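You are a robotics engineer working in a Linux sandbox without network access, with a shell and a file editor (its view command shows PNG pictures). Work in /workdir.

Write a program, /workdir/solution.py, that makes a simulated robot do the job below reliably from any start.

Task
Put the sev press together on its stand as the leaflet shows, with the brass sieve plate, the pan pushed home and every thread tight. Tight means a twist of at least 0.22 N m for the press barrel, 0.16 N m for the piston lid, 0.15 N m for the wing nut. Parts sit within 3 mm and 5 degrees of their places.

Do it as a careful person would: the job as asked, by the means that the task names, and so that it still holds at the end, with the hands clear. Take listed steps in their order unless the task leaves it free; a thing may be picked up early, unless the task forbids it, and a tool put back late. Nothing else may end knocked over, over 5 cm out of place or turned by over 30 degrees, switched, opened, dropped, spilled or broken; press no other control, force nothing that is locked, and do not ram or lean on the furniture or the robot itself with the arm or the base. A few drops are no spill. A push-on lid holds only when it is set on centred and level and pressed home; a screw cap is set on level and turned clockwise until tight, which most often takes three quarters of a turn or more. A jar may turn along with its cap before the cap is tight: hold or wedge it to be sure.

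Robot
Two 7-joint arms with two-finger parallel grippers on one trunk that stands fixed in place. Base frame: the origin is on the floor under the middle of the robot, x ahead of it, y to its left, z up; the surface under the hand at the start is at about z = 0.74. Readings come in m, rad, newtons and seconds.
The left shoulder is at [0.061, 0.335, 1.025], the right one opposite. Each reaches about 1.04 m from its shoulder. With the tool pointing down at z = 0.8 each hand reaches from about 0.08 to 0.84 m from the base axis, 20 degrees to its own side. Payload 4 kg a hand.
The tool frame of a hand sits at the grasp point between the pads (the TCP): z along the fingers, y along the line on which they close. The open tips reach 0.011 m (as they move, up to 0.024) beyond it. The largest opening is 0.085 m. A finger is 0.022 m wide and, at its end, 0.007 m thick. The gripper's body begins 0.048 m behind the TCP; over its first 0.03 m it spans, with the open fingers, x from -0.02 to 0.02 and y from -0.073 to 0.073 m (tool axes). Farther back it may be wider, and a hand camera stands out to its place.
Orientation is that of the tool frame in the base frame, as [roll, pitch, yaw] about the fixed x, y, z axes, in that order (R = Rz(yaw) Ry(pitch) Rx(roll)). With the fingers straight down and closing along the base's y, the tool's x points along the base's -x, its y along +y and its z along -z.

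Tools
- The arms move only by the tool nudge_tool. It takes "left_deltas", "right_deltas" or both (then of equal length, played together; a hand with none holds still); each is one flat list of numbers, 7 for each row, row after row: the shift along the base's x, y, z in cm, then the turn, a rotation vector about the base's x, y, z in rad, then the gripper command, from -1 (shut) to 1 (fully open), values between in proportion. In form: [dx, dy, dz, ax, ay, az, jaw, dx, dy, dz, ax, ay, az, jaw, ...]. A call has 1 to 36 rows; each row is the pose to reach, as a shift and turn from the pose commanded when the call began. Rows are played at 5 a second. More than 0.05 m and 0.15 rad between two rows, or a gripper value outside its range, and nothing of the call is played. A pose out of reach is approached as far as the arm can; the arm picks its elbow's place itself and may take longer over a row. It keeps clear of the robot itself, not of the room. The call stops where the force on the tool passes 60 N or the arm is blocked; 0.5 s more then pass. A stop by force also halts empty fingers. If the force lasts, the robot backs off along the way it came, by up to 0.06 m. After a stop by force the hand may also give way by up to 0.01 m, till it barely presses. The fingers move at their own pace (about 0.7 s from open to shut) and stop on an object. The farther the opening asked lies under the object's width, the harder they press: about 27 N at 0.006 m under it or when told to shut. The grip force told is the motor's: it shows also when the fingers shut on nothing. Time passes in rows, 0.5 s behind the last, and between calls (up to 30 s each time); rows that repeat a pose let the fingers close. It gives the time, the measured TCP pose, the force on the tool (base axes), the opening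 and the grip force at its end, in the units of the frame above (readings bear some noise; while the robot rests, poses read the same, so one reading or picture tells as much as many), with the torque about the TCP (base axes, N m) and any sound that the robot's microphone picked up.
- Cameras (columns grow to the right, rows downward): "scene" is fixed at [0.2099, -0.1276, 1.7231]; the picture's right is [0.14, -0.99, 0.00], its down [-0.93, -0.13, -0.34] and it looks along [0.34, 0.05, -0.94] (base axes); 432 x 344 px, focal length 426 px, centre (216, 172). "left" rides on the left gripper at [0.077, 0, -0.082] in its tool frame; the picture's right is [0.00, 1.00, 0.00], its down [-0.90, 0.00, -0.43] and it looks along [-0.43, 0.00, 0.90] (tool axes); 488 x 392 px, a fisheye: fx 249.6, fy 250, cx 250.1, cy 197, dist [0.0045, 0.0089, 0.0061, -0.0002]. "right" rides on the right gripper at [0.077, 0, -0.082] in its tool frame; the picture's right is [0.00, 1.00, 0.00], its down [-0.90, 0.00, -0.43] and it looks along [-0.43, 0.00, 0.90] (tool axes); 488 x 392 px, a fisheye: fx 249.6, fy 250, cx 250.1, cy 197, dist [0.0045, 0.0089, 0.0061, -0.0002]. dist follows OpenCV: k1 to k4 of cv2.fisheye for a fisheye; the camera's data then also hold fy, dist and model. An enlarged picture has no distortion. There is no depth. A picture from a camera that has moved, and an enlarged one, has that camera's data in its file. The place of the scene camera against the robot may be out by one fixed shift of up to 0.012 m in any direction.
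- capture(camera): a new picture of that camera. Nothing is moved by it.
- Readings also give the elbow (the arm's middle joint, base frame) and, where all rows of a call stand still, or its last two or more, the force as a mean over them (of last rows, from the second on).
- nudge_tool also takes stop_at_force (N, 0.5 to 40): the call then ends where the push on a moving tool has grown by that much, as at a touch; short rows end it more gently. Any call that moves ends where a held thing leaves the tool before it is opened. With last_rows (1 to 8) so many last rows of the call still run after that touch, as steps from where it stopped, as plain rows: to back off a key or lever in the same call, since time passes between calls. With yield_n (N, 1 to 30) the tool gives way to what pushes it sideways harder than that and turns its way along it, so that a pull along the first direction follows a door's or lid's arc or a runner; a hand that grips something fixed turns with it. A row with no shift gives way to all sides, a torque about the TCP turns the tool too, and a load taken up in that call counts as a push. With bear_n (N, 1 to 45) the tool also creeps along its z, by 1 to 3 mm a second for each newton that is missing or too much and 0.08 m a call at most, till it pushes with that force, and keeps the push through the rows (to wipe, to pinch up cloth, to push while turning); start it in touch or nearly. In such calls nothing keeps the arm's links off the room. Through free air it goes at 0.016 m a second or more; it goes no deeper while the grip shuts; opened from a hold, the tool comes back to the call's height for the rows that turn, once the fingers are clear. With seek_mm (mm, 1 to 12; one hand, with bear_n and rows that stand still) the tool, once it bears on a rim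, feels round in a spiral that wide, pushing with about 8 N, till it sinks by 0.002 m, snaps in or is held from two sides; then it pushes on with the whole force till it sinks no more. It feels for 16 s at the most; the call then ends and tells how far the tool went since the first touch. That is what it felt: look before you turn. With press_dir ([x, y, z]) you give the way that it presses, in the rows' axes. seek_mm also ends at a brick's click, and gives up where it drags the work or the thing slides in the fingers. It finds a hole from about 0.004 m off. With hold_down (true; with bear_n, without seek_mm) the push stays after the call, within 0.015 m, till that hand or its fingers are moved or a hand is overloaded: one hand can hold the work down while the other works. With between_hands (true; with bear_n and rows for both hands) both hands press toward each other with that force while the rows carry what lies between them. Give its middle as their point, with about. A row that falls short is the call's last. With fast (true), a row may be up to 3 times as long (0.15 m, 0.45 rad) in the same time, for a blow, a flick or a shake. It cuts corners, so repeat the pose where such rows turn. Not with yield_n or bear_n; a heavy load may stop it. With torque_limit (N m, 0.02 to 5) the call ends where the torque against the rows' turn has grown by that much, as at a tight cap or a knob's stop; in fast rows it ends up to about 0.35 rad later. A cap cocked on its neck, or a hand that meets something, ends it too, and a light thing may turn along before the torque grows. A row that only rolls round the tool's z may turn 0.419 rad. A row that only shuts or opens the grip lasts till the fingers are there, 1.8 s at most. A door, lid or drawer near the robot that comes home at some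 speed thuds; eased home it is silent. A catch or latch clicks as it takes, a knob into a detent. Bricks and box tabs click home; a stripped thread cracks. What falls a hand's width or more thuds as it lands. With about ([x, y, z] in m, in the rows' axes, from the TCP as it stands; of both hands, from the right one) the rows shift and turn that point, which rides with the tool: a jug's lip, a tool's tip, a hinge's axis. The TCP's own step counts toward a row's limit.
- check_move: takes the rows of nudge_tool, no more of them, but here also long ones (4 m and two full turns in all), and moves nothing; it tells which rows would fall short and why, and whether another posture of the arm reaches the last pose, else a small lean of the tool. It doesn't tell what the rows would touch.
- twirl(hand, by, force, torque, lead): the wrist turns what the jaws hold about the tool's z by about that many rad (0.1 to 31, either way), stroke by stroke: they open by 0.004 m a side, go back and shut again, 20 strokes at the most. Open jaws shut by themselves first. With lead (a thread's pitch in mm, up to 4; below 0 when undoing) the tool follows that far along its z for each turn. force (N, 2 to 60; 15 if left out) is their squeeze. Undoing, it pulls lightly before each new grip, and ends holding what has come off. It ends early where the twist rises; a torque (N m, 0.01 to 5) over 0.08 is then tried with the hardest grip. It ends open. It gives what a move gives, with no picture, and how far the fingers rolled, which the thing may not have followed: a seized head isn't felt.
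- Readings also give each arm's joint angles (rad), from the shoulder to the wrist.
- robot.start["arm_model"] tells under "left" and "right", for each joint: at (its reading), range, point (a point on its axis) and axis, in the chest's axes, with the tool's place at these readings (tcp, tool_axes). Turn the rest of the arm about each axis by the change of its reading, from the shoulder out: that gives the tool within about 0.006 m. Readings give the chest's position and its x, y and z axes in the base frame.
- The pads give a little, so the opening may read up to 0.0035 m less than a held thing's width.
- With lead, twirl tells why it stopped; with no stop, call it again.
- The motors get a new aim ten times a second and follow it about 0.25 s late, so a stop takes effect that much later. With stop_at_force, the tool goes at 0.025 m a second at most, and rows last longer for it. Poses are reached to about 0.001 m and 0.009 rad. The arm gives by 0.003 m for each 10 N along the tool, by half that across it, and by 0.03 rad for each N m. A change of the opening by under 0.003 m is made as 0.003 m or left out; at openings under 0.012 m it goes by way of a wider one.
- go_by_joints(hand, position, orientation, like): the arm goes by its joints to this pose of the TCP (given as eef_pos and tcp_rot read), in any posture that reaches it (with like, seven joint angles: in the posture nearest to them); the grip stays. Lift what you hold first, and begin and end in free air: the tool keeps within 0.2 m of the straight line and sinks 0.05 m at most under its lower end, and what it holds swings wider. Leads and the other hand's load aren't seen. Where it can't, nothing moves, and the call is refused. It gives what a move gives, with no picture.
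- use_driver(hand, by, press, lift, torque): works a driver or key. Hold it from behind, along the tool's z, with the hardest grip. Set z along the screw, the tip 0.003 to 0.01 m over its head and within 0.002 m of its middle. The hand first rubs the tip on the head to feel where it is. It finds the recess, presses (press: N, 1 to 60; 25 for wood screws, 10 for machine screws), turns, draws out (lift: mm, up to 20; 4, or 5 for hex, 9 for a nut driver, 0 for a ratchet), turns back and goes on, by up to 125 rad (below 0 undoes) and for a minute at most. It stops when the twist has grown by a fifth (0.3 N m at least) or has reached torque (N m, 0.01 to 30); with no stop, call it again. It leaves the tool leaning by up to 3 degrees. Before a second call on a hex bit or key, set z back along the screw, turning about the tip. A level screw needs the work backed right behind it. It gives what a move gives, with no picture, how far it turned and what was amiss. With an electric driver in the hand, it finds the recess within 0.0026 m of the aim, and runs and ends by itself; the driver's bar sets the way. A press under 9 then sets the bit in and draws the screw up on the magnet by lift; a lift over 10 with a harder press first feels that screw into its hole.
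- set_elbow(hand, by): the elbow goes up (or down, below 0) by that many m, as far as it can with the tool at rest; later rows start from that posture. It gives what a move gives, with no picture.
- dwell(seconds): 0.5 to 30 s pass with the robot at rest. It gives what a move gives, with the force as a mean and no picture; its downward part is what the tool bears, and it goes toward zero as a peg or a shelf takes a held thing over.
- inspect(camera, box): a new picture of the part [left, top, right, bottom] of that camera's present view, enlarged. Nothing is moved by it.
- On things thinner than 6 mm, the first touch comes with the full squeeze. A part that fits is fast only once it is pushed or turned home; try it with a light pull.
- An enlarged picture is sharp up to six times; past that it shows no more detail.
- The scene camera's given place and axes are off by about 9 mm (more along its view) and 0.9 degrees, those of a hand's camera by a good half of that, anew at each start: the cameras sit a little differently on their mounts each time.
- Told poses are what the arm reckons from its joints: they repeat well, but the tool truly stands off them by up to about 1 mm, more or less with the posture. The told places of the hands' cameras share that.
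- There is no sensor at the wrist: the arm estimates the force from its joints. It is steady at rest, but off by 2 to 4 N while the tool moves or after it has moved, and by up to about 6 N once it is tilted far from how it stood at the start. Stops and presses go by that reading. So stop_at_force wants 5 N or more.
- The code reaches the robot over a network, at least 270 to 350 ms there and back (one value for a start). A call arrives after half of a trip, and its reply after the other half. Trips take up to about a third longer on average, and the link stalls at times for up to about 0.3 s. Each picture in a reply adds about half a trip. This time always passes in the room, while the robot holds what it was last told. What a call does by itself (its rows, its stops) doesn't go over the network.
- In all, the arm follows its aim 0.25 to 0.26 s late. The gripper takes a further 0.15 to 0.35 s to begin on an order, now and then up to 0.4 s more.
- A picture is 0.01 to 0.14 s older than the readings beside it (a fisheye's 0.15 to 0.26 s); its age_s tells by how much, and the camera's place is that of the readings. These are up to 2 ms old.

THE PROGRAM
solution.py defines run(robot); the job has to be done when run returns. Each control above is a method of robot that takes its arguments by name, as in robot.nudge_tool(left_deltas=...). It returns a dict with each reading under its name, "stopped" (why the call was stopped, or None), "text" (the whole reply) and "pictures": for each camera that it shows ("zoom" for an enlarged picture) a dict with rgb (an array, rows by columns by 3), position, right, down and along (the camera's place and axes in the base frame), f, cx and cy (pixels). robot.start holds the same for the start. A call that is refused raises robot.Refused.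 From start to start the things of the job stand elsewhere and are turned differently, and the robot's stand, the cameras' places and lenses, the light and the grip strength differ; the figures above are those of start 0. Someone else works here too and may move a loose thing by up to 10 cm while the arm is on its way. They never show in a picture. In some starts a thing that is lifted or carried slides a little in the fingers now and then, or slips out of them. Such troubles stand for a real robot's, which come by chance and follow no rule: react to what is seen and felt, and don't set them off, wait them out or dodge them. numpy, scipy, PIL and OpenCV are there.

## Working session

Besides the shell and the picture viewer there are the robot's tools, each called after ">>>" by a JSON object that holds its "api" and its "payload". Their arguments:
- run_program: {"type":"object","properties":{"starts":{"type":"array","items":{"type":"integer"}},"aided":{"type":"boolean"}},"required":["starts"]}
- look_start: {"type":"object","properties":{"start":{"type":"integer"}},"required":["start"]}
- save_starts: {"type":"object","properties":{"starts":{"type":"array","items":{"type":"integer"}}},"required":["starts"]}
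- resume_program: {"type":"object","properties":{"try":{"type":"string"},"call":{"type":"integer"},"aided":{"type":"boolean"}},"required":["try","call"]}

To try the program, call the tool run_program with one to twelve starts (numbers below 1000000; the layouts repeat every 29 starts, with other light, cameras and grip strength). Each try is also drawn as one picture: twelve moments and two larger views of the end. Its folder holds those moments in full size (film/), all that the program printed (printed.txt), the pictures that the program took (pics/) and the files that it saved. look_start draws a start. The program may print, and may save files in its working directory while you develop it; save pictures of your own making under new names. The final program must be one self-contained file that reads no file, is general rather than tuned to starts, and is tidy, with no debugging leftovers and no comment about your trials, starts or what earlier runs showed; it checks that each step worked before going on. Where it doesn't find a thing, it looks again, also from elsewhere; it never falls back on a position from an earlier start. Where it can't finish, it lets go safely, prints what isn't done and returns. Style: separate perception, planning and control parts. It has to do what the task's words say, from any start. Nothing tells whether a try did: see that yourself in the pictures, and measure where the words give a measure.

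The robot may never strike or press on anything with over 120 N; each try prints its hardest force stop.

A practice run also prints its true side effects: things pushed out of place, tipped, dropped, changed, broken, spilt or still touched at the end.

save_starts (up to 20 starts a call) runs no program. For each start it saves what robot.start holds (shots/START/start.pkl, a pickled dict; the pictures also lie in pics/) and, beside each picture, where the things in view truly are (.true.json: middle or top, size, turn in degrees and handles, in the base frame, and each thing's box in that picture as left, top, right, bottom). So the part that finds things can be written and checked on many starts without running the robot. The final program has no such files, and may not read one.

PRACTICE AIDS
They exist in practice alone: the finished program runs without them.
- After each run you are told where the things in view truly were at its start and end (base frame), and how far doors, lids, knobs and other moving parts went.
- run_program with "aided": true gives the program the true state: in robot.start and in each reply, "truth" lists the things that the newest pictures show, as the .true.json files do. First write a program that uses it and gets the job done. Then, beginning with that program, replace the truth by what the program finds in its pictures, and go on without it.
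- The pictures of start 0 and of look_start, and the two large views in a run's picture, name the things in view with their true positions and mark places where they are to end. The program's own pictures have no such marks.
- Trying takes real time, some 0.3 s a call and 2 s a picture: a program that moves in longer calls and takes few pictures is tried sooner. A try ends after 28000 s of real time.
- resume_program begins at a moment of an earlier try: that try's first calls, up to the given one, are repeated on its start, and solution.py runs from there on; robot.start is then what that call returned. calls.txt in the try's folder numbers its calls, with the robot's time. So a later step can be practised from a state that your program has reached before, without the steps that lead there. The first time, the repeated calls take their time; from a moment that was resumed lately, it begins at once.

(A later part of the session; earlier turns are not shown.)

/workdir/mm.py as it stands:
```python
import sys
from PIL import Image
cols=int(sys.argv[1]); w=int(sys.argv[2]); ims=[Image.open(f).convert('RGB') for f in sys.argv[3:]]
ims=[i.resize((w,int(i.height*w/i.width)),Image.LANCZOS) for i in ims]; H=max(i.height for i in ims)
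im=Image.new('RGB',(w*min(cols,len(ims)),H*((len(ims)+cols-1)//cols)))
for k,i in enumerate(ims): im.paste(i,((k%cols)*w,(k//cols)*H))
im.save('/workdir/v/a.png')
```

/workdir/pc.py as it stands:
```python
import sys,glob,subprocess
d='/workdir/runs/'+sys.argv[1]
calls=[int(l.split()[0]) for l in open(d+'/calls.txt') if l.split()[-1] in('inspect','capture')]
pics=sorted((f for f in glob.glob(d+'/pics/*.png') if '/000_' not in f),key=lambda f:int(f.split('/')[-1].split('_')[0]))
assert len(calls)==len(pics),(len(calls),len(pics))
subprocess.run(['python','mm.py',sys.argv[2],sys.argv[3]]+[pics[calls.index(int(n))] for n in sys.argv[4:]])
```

>>> {"api": "run_program", "payload": {"starts": [124,125,126,127,128,129,130,131], "aided": false}}

```text
start 124: the program ran to its end; ended at 1698 s after 583 calls; force stops 0; side effects: none; picture: runs/084_start124/film.png
truly, at the start (base frame, m): press stand middle [0.612, -0.073, 0.777], turned -76.0 degrees; catch pan middle [0.709, 0.225, 0.771], turned -90.0 degrees; lugged cup middle [0.556, 0.07, 0.759], turned -23.0 degrees; brass sieve plate middle [0.656, 0.11, 0.759], turned -90.0 degrees; crank middle [0.598, -0.271, 0.776], turned 152.0 degrees; press barrel middle [0.706, -0.224, 0.775], turned 108.0 degrees; piston lid middle [0.689, -0.322, 0.779], turned 95.0 degrees; wing nut middle [0.655, -0.429, 0.747], turned 146.0 degrees; barrel board middle [0.652, -0.289, 0.748], turned -93.0 degrees; cup and plate board middle [0.666, 0.17, 0.749], turned -90.0 degrees
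truly, at the end (base frame, m): press stand middle [0.612, -0.073, 0.777], turned -76.0 degrees; catch pan middle [0.629, -0.068, 0.769], turned -76.0 degrees; lugged cup middle [0.639, -0.066, 0.808], turned 103.0 degrees; crank middle [0.621, -0.09, 0.941], turned -127.0 degrees; press barrel middle [0.639, -0.066, 0.844], turned -61.0 degrees; piston lid middle [0.639, -0.066, 0.904], turned -126.0 degrees; wing nut middle [0.639, -0.066, 0.944], turned 30.0 degrees; barrel board middle [0.652, -0.289, 0.748], turned -93.0 degrees
Looking for the wing nut.
The press is assembled.

start 125: the program ran to its end; ended at 1794 s after 603 calls; force stops 0; side effects: none; picture: runs/084_start125/film.png
truly, at the start (base frame, m): press stand middle [0.683, -0.105, 0.777], turned -84.0 degrees; catch pan middle [0.705, 0.163, 0.771], turned -96.0 degrees; lugged cup middle [0.56, 0.144, 0.762], turned 72.0 degrees; brass sieve plate middle [0.64, 0.054, 0.759], turned -96.0 degrees; crank middle [0.522, -0.286, 0.759], turned -109.0 degrees; press barrel middle [0.704, -0.255, 0.775], turned 130.0 degrees; piston lid middle [0.769, -0.387, 0.779], turned 50.0 degrees; wing nut middle [0.655, -0.483, 0.747], turned 169.0 degrees; barrel board middle [0.656, -0.33, 0.748], turned -90.0 degrees; cup and plate board middle [0.656, 0.112, 0.749], turned -96.0 degrees; steel slot plate middle [0.714, 0.046, 0.759], turned -96.0 degrees
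truly, at the end (base frame, m): press stand middle [0.647, -0.107, 0.777], turned -84.0 degrees; catch pan middle [0.665, -0.105, 0.769], turned -84.0 degrees; lugged cup middle [0.675, -0.103, 0.808], turned 95.0 degrees; crank middle [0.657, -0.128, 0.941], turned -126.0 degrees; press barrel middle [0.675, -0.103, 0.844], turned -124.0 degrees; piston lid middle [0.675, -0.103, 0.904], turned -35.0 degrees; wing nut middle [0.675, -0.103, 0.944], turned -9.0 degrees; barrel board middle [0.656, -0.33, 0.748], turned -90.0 degrees
Looking for the pan.
The press is assembled.

start 126: the program ran to its end; ended at 2143 s after 745 calls; force stops 0; side effects: none; picture: runs/084_start126/film.png
truly, at the start (base frame, m): press stand middle [0.591, -0.114, 0.777], turned 89.0 degrees; catch pan middle [0.695, 0.174, 0.771], turned -91.0 degrees; lugged cup middle [0.557, 0.123, 0.762], turned 0.0 degrees; brass sieve plate middle [0.639, 0.06, 0.759], turned -91.0 degrees; crank middle [0.538, -0.45, 0.759], turned -27.0 degrees; press barrel middle [0.653, -0.257, 0.775], turned 178.0 degrees; piston lid middle [0.716, -0.426, 0.77], turned -8.0 degrees; wing nut middle [0.541, -0.325, 0.747], turned 75.0 degrees; barrel board middle [0.656, -0.33, 0.748], turned -90.0 degrees; cup and plate board middle [0.65, 0.12, 0.749], turned -91.0 degrees
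truly, at the end (base frame, m): press stand middle [0.591, -0.114, 0.777], turned 89.0 degrees; catch pan middle [0.574, -0.116, 0.769], turned 89.0 degrees; lugged cup middle [0.564, -0.114, 0.808], turned -91.0 degrees; crank middle [0.568, -0.144, 0.941], turned -82.0 degrees; press barrel middle [0.564, -0.114, 0.844], turned -116.0 degrees; piston lid middle [0.564, -0.114, 0.904], turned -81.0 degrees; wing nut middle [0.564, -0.114, 0.944], turned 66.0 degrees; barrel board middle [0.656, -0.33, 0.748], turned -90.0 degrees
Trouble: the right arm was stopped: stopped in row 10 (right hand): the held thing left the tool; the commanded pose is now the measured one.
Looking for the crank.
Putting the wing nut aside.
Trouble: the right arm was stopped: stopped in row 6 (right hand): the held thing left the tool; the commanded pose is now the measured one.
Looking for the wing nut.
Trouble: the right arm was stopped: stopped in row 8 (right hand): the held thing left the tool; the commanded pose is now the measured one.
Looking for the wing nut.
The press is assembled.

start 127: the program ran to its end; ended at 2209 s after 785 calls; force stops 0; side effects: none; picture: runs/084_start127/film.png
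truly, at the start (base frame, m): press stand middle [0.655, -0.01, 0.777], turned -78.0 degrees; catch pan middle [0.706, 0.262, 0.771], turned -89.0 degrees; lugged cup middle [0.567, 0.249, 0.762], turned -175.0 degrees; brass sieve plate middle [0.655, 0.146, 0.759], turned -89.0 degrees; crank middle [0.582, -0.259, 0.769], turned 99.0 degrees; press barrel middle [0.652, -0.18, 0.775], turned -13.0 degrees; piston lid middle [0.738, -0.171, 0.779], turned 129.0 degrees; wing nut middle [0.556, -0.373, 0.747], turned 114.0 degrees; barrel board middle [0.657, -0.227, 0.748], turned -87.0 degrees; cup and plate board middle [0.664, 0.206, 0.749], turned -89.0 degrees
truly, at the end (base frame, m): press stand middle [0.614, -0.012, 0.777], turned -76.0 degrees; catch pan middle [0.631, -0.007, 0.769], turned -76.0 degrees; lugged cup middle [0.641, -0.005, 0.808], turned 103.0 degrees; crank middle [0.621, 0.018, 0.941], turned 129.0 degrees; press barrel middle [0.641, -0.005, 0.844], turned -4.0 degrees; piston lid middle [0.641, -0.005, 0.904], turned 130.0 degrees; wing nut middle [0.641, -0.005, 0.944], turned 177.0 degrees; barrel board middle [0.657, -0.227, 0.748], turned -87.0 degrees; cup and plate board middle [0.664, 0.206, 0.749], turned -89.0 degrees
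Trouble: the left arm was stopped: stopped in row 6 (left hand): the held thing left the tool; the commanded pose is now the measured one.
Trouble: the left arm was stopped: stopped in row 6 (left hand): the held thing left the tool; the commanded pose is now the measured one.
Looking for the lid.
Trouble: the right arm was stopped: stopped in row 7 (right hand): the held thing left the tool; the commanded pose is now the measured one.
Trouble: the left arm was stopped: stopped in row 7 (left hand): the held thing left the tool; the commanded pose is now the measured one.
Looking for the wing nut.
Trouble: the left arm was stopped: stopped in row 6 (left hand): the held thing left the tool; the commanded pose is now the measured one.
Looking for the wing nut.
The press is assembled.

start 128: the program ran to its end; ended at 1816 s after 616 calls; force stops 0; side effects: none; picture: runs/084_start128/film.png
truly, at the start (base frame, m): press stand middle [0.643, 0.044, 0.777], turned 123.0 degrees; catch pan middle [0.659, 0.325, 0.771], turned -90.0 degrees; lugged cup middle [0.548, 0.31, 0.762], turned -90.0 degrees; brass sieve plate middle [0.606, 0.21, 0.759], turned -90.0 degrees; crank middle [0.568, -0.295, 0.765], turned 155.0 degrees; press barrel middle [0.672, -0.113, 0.775], turned 25.0 degrees; piston lid middle [0.665, -0.236, 0.779], turned 170.0 degrees; wing nut middle [0.47, -0.263, 0.747], turned 107.0 degrees; cup and plate board middle [0.616, 0.27, 0.749], turned -90.0 degrees; steel slot plate middle [0.681, 0.21, 0.759], turned -90.0 degrees; barrel board middle [0.606, -0.18, 0.748], turned -90.0 degrees
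truly, at the end (base frame, m): press stand middle [0.615, 0.033, 0.777], turned 122.0 degrees; catch pan middle [0.601, 0.023, 0.769], turned 122.0 degrees; lugged cup middle [0.592, 0.018, 0.808], turned -59.0 degrees; crank middle [0.568, 0.036, 0.941], turned 143.0 degrees; press barrel middle [0.592, 0.018, 0.844], turned 97.0 degrees; piston lid middle [0.592, 0.018, 0.904], turned -36.0 degrees; wing nut middle [0.592, 0.018, 0.944], turned 4.0 degrees; cup and plate board middle [0.616, 0.27, 0.749], turned -90.0 degrees; barrel board middle [0.606, -0.18, 0.748], turned -90.0 degrees; steel slot plate middle [0.681, 0.21, 0.759], turned -90.0 degrees
Looking for the stand.
The press is assembled.

start 129: the program ran to its end; ended at 3039 s after 1139 calls; force stops 0; side effects: none; picture: runs/084_start129/film.png
truly, at the start (base frame, m): press stand middle [0.625, 0.042, 0.777], turned -113.0 degrees; catch pan middle [0.679, 0.331, 0.771], turned -151.0 degrees; lugged cup middle [0.555, 0.331, 0.762], turned -34.0 degrees; brass sieve plate middle [0.605, 0.215, 0.759], turned -87.0 degrees; crank middle [0.572, -0.298, 0.759], turned -3.0 degrees; press barrel middle [0.651, -0.13, 0.787], turned -90.0 degrees; piston lid middle [0.674, -0.218, 0.779], turned -177.0 degrees; wing nut middle [0.473, -0.139, 0.747], turned 151.0 degrees; cup and plate board middle [0.612, 0.276, 0.749], turned -87.0 degrees; steel slot plate middle [0.68, 0.219, 0.759], turned -87.0 degrees; barrel board middle [0.606, -0.18, 0.748], turned -90.0 degrees
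truly, at the end (base frame, m): press stand middle [0.612, 0.04, 0.777], turned -113.0 degrees; catch pan middle [0.628, 0.034, 0.769], turned -113.0 degrees; lugged cup middle [0.526, -0.02, 0.774], turned -142.0 degrees; brass sieve plate middle [0.527, -0.023, 0.774], turned -143.0 degrees; crank middle [0.424, 0.069, 0.758], turned -143.0 degrees; press barrel middle [0.505, 0.009, 0.772], turned -144.0 degrees; piston lid middle [0.47, 0.057, 0.768], turned 21.0 degrees; wing nut middle [0.446, 0.089, 0.765], turned 61.0 degrees; cup and plate board middle [0.612, 0.276, 0.749], turned -87.0 degrees; barrel board middle [0.606, -0.18, 0.748], turned -90.0 degrees; steel slot plate middle [0.68, 0.219, 0.759], turned -87.0 degrees
Putting the wing nut aside.
Trouble: the wing nut does not sit on its seat.
Looking for the wing nut.
Trouble: the wing nut was not found.
Trouble: the pan cannot be taken to its place.
Trouble: no hand can get there.
Trouble: no hand can get there.
Trouble: no hand can get there.
Trouble: no hand can get there.
Trouble: no hand can get there.
Trouble: no hand can get there.
Trouble: no hand can get there.
Trouble: no hand can get there.
Trouble: no hand can get there.
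Trouble: no hand can get there.
Trouble: no hand can get there.
Setting the press upright.
Setting the press upright.
Setting the press upright.
Trouble: the press leans.
Setting the press upright.
Setting the press upright.
Setting the press upright.
Trouble: the press leans.
Trouble: the pan cannot be taken to its place.
Setting the press upright.
Trouble: no hand can get there.
Setting the press upright.
Trouble: no hand can get there.
Trouble: there is no place to look from.
Looking for the stand.
Trouble: there is no place to look from.
Looking for the stand.
Trouble: there is no place to look from.
Trouble: there is no place to look from.
Trouble: there is no place to look from.
Trouble: there is no place to look from.
Trouble: there is no place to look from.
Trouble: there is no place to look from.
Trouble: there is no place to look from.
Not done: pan.

start 130: the program ran to its end; ended at 1709 s after 584 calls; force stops 0; side effects: none; picture: runs/084_start130/film.png
truly, at the start (base frame, m): press stand middle [0.675, -0.006, 0.777], turned 120.0 degrees; catch pan middle [0.659, 0.275, 0.771], turned -90.0 degrees; lugged cup middle [0.511, 0.264, 0.762], turned 175.0 degrees; brass sieve plate middle [0.606, 0.16, 0.759], turned -90.0 degrees; crank middle [0.525, -0.239, 0.769], turned -179.0 degrees; press barrel middle [0.642, -0.154, 0.775], turned -78.0 degrees; piston lid middle [0.697, -0.236, 0.779], turned 161.0 degrees; wing nut middle [0.581, -0.345, 0.748], turned 129.0 degrees; barrel board middle [0.606, -0.23, 0.748], turned -90.0 degrees; cup and plate board middle [0.616, 0.22, 0.749], turned -90.0 degrees; steel slot plate middle [0.681, 0.16, 0.759], turned -90.0 degrees
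truly, at the end (base frame, m): press stand middle [0.662, -0.003, 0.777], turned 120.0 degrees; catch pan middle [0.647, -0.013, 0.769], turned 120.0 degrees; lugged cup middle [0.638, -0.017, 0.808], turned 119.0 degrees; crank middle [0.635, 0.013, 0.941], turned 96.0 degrees; press barrel middle [0.638, -0.017, 0.844], turned -35.0 degrees; piston lid middle [0.638, -0.017, 0.904], turned 97.0 degrees; wing nut middle [0.638, -0.017, 0.944], turned -67.0 degrees; barrel board middle [0.606, -0.23, 0.748], turned -90.0 degrees; cup and plate board middle [0.616, 0.22, 0.749], turned -90.0 degrees
Putting the wing nut aside.
The press is assembled.

start 131: the program ran to its end; ended at 1928 s after 665 calls; force stops 0; side effects: none; picture: runs/084_start131/film.png
truly, at the start (base frame, m): press stand middle [0.579, 0.054, 0.777], turned -91.0 degrees; catch pan middle [0.657, 0.316, 0.771], turned -94.0 degrees; lugged cup middle [0.517, 0.206, 0.762], turned -102.0 degrees; brass sieve plate middle [0.596, 0.205, 0.759], turned -94.0 degrees; crank middle [0.567, -0.191, 0.769], turned 167.0 degrees; press barrel middle [0.59, -0.089, 0.775], turned 43.0 degrees; piston lid middle [0.654, -0.199, 0.779], turned -13.0 degrees; wing nut middle [0.507, -0.264, 0.757], turned -43.0 degrees; barrel board middle [0.606, -0.18, 0.748], turned -90.0 degrees; cup and plate board middle [0.611, 0.264, 0.749], turned -94.0 degrees; steel slot plate middle [0.671, 0.199, 0.759], turned -94.0 degrees
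truly, at the end (base frame, m): press stand middle [0.579, 0.055, 0.777], turned -91.0 degrees; catch pan middle [0.597, 0.053, 0.769], turned -91.0 degrees; lugged cup middle [0.606, 0.055, 0.808], turned -92.0 degrees; crank middle [0.604, 0.085, 0.941], turned 93.0 degrees; press barrel middle [0.606, 0.055, 0.844], turned -99.0 degrees; piston lid middle [0.606, 0.055, 0.904], turned -86.0 degrees; wing nut middle [0.606, 0.055, 0.944], turned -93.0 degrees; cup and plate board middle [0.611, 0.264, 0.749], turned -94.0 degrees; barrel board middle [0.606, -0.179, 0.748], turned -90.0 degrees; steel slot plate middle [0.671, 0.199, 0.759], turned -94.0 degrees
Trouble: the left arm was stopped: stopped in row 8 (left hand): the held thing left the tool; the commanded pose is now the measured one.
Looking for the crank.
Putting the crank aside.
The press is assembled.
```

View /workdir/runs/084_start129/film.png

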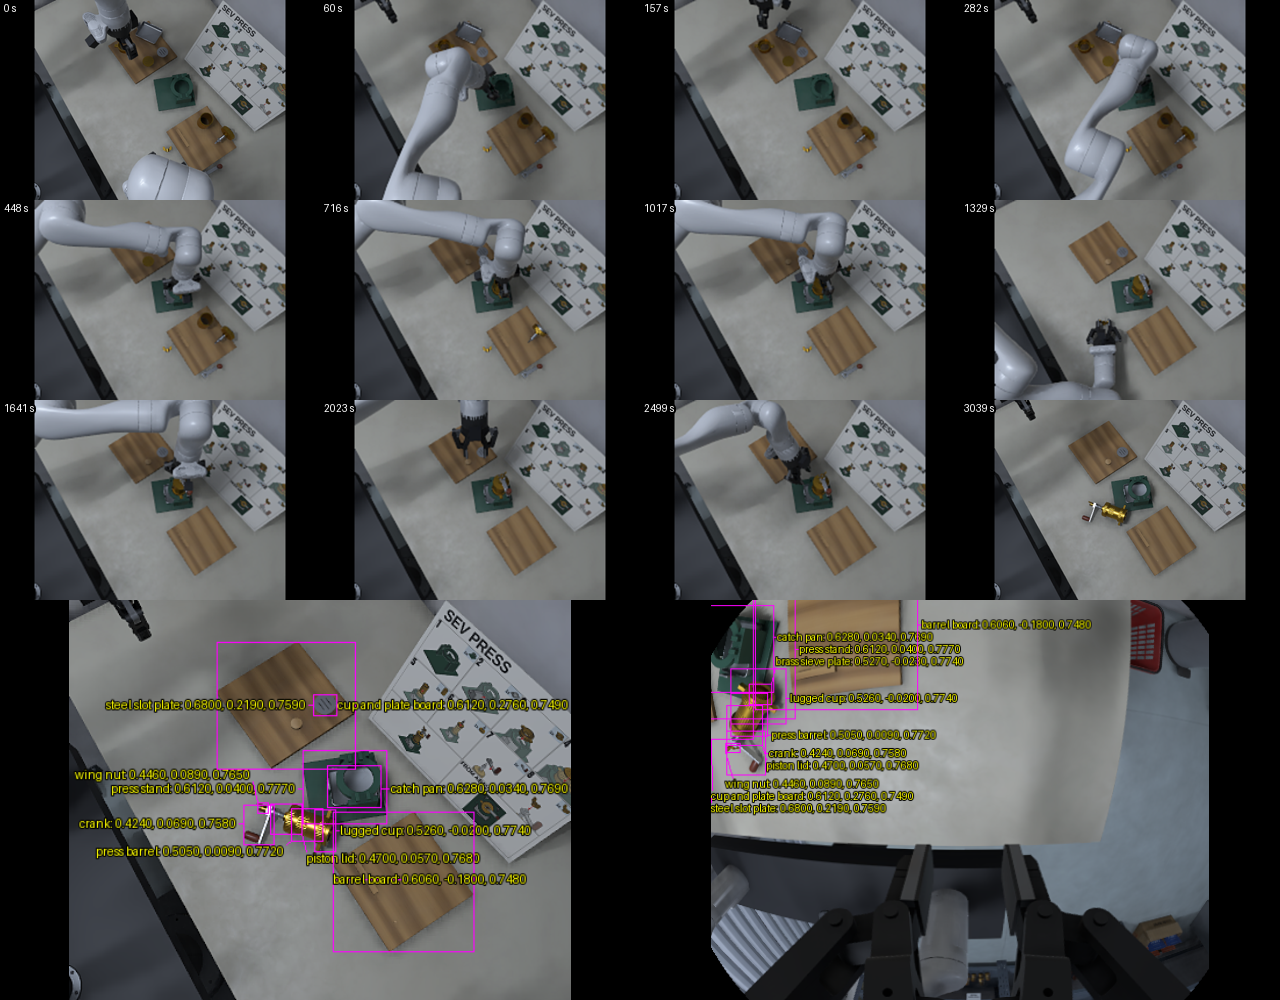

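```bash
cd /workdir; awk '$1>=440 && $1<=800 {printf "%s%s ", (substr($4,1,4)=="nudg"?"":$1":"), (substr($4,1,4)=="nudg"?"n":substr($4,1,2)); if ($1%60==0) print "  t=" $2}' runs/084_start129/calls.txt
```

```text
n n n n n 445:in n n 448:se 449:in n n 452:in n 454:in n n 457:in n 459:in n n 462:se 463:ca n 465:ca n n 468:se 469:ca n 471:ca n 473:in n 475:in n 477:ca n 479:ca n   t=1469.7
n 482:ca n 484:ca n 486:in n 488:in n n 491:in n n 494:se 495:in n 497:se 498:in n n 501:in n 503:in n 505:in n n n 509:dw n n n n n n n n n n n n n n n n n n n n n n n n n n n n n n n   t=1646.4
n n n n n n n n n n n n n n n n n n n n n n n n n n n n n n n n n n n n n n n n n n n n n n n n n n n n n n n n n n 599:in n   t=1824.3
601:in n 603:se 604:in n 606:in n 608:in n n 611:in n 613:se 614:in n 616:in n 618:in n 620:in n 622:in n 624:in n 626:in n n 629:in n 631:in n 633:in n n 636:se 637:in n 639:in n 641:in n n 644:in n 646:se 647:in n 649:in n n 652:in n n 655:in n 657:in n n 660:in   t=1965.5
n 662:in n n 665:se 666:in n 668:in n n 671:in n 673:in n 675:se n 677:se 678:in n n 681:in n n 684:in n 686:in n n 689:in n 691:in n 693:in n 695:in n n 698:in n 700:se 701:in n n 704:se 705:in n n 708:se 709:in n n 712:in n 714:in n n 717:in n 719:in n   t=2104.0
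n 722:in n 724:in n n 727:in n 729:in n 731:se n 733:se 734:in n n 737:se 738:in n 740:in n 742:in n n 745:se 746:in n 748:in n n 751:in n 753:in n n 756:in n 758:in n n 761:se 762:in n n 765:in n 767:in n 769:in n n n 773:in n 775:in n n 778:in n 780:in   t=2230.6
n n 783:in n 785:in n n 788:se 789:in n n 792:in n 794:in n 796:in n n n 800:in 
```

```bash
cd /workdir && python pc.py 084_start129 6 220 452 454 457 459 473 475 486 488 491 495 498 501 503 505 599 601 604 606 608 611 614 616 618 620 622 624 626 629 631 633 637 639 641 644 647 649
```

```text
(no output)
```

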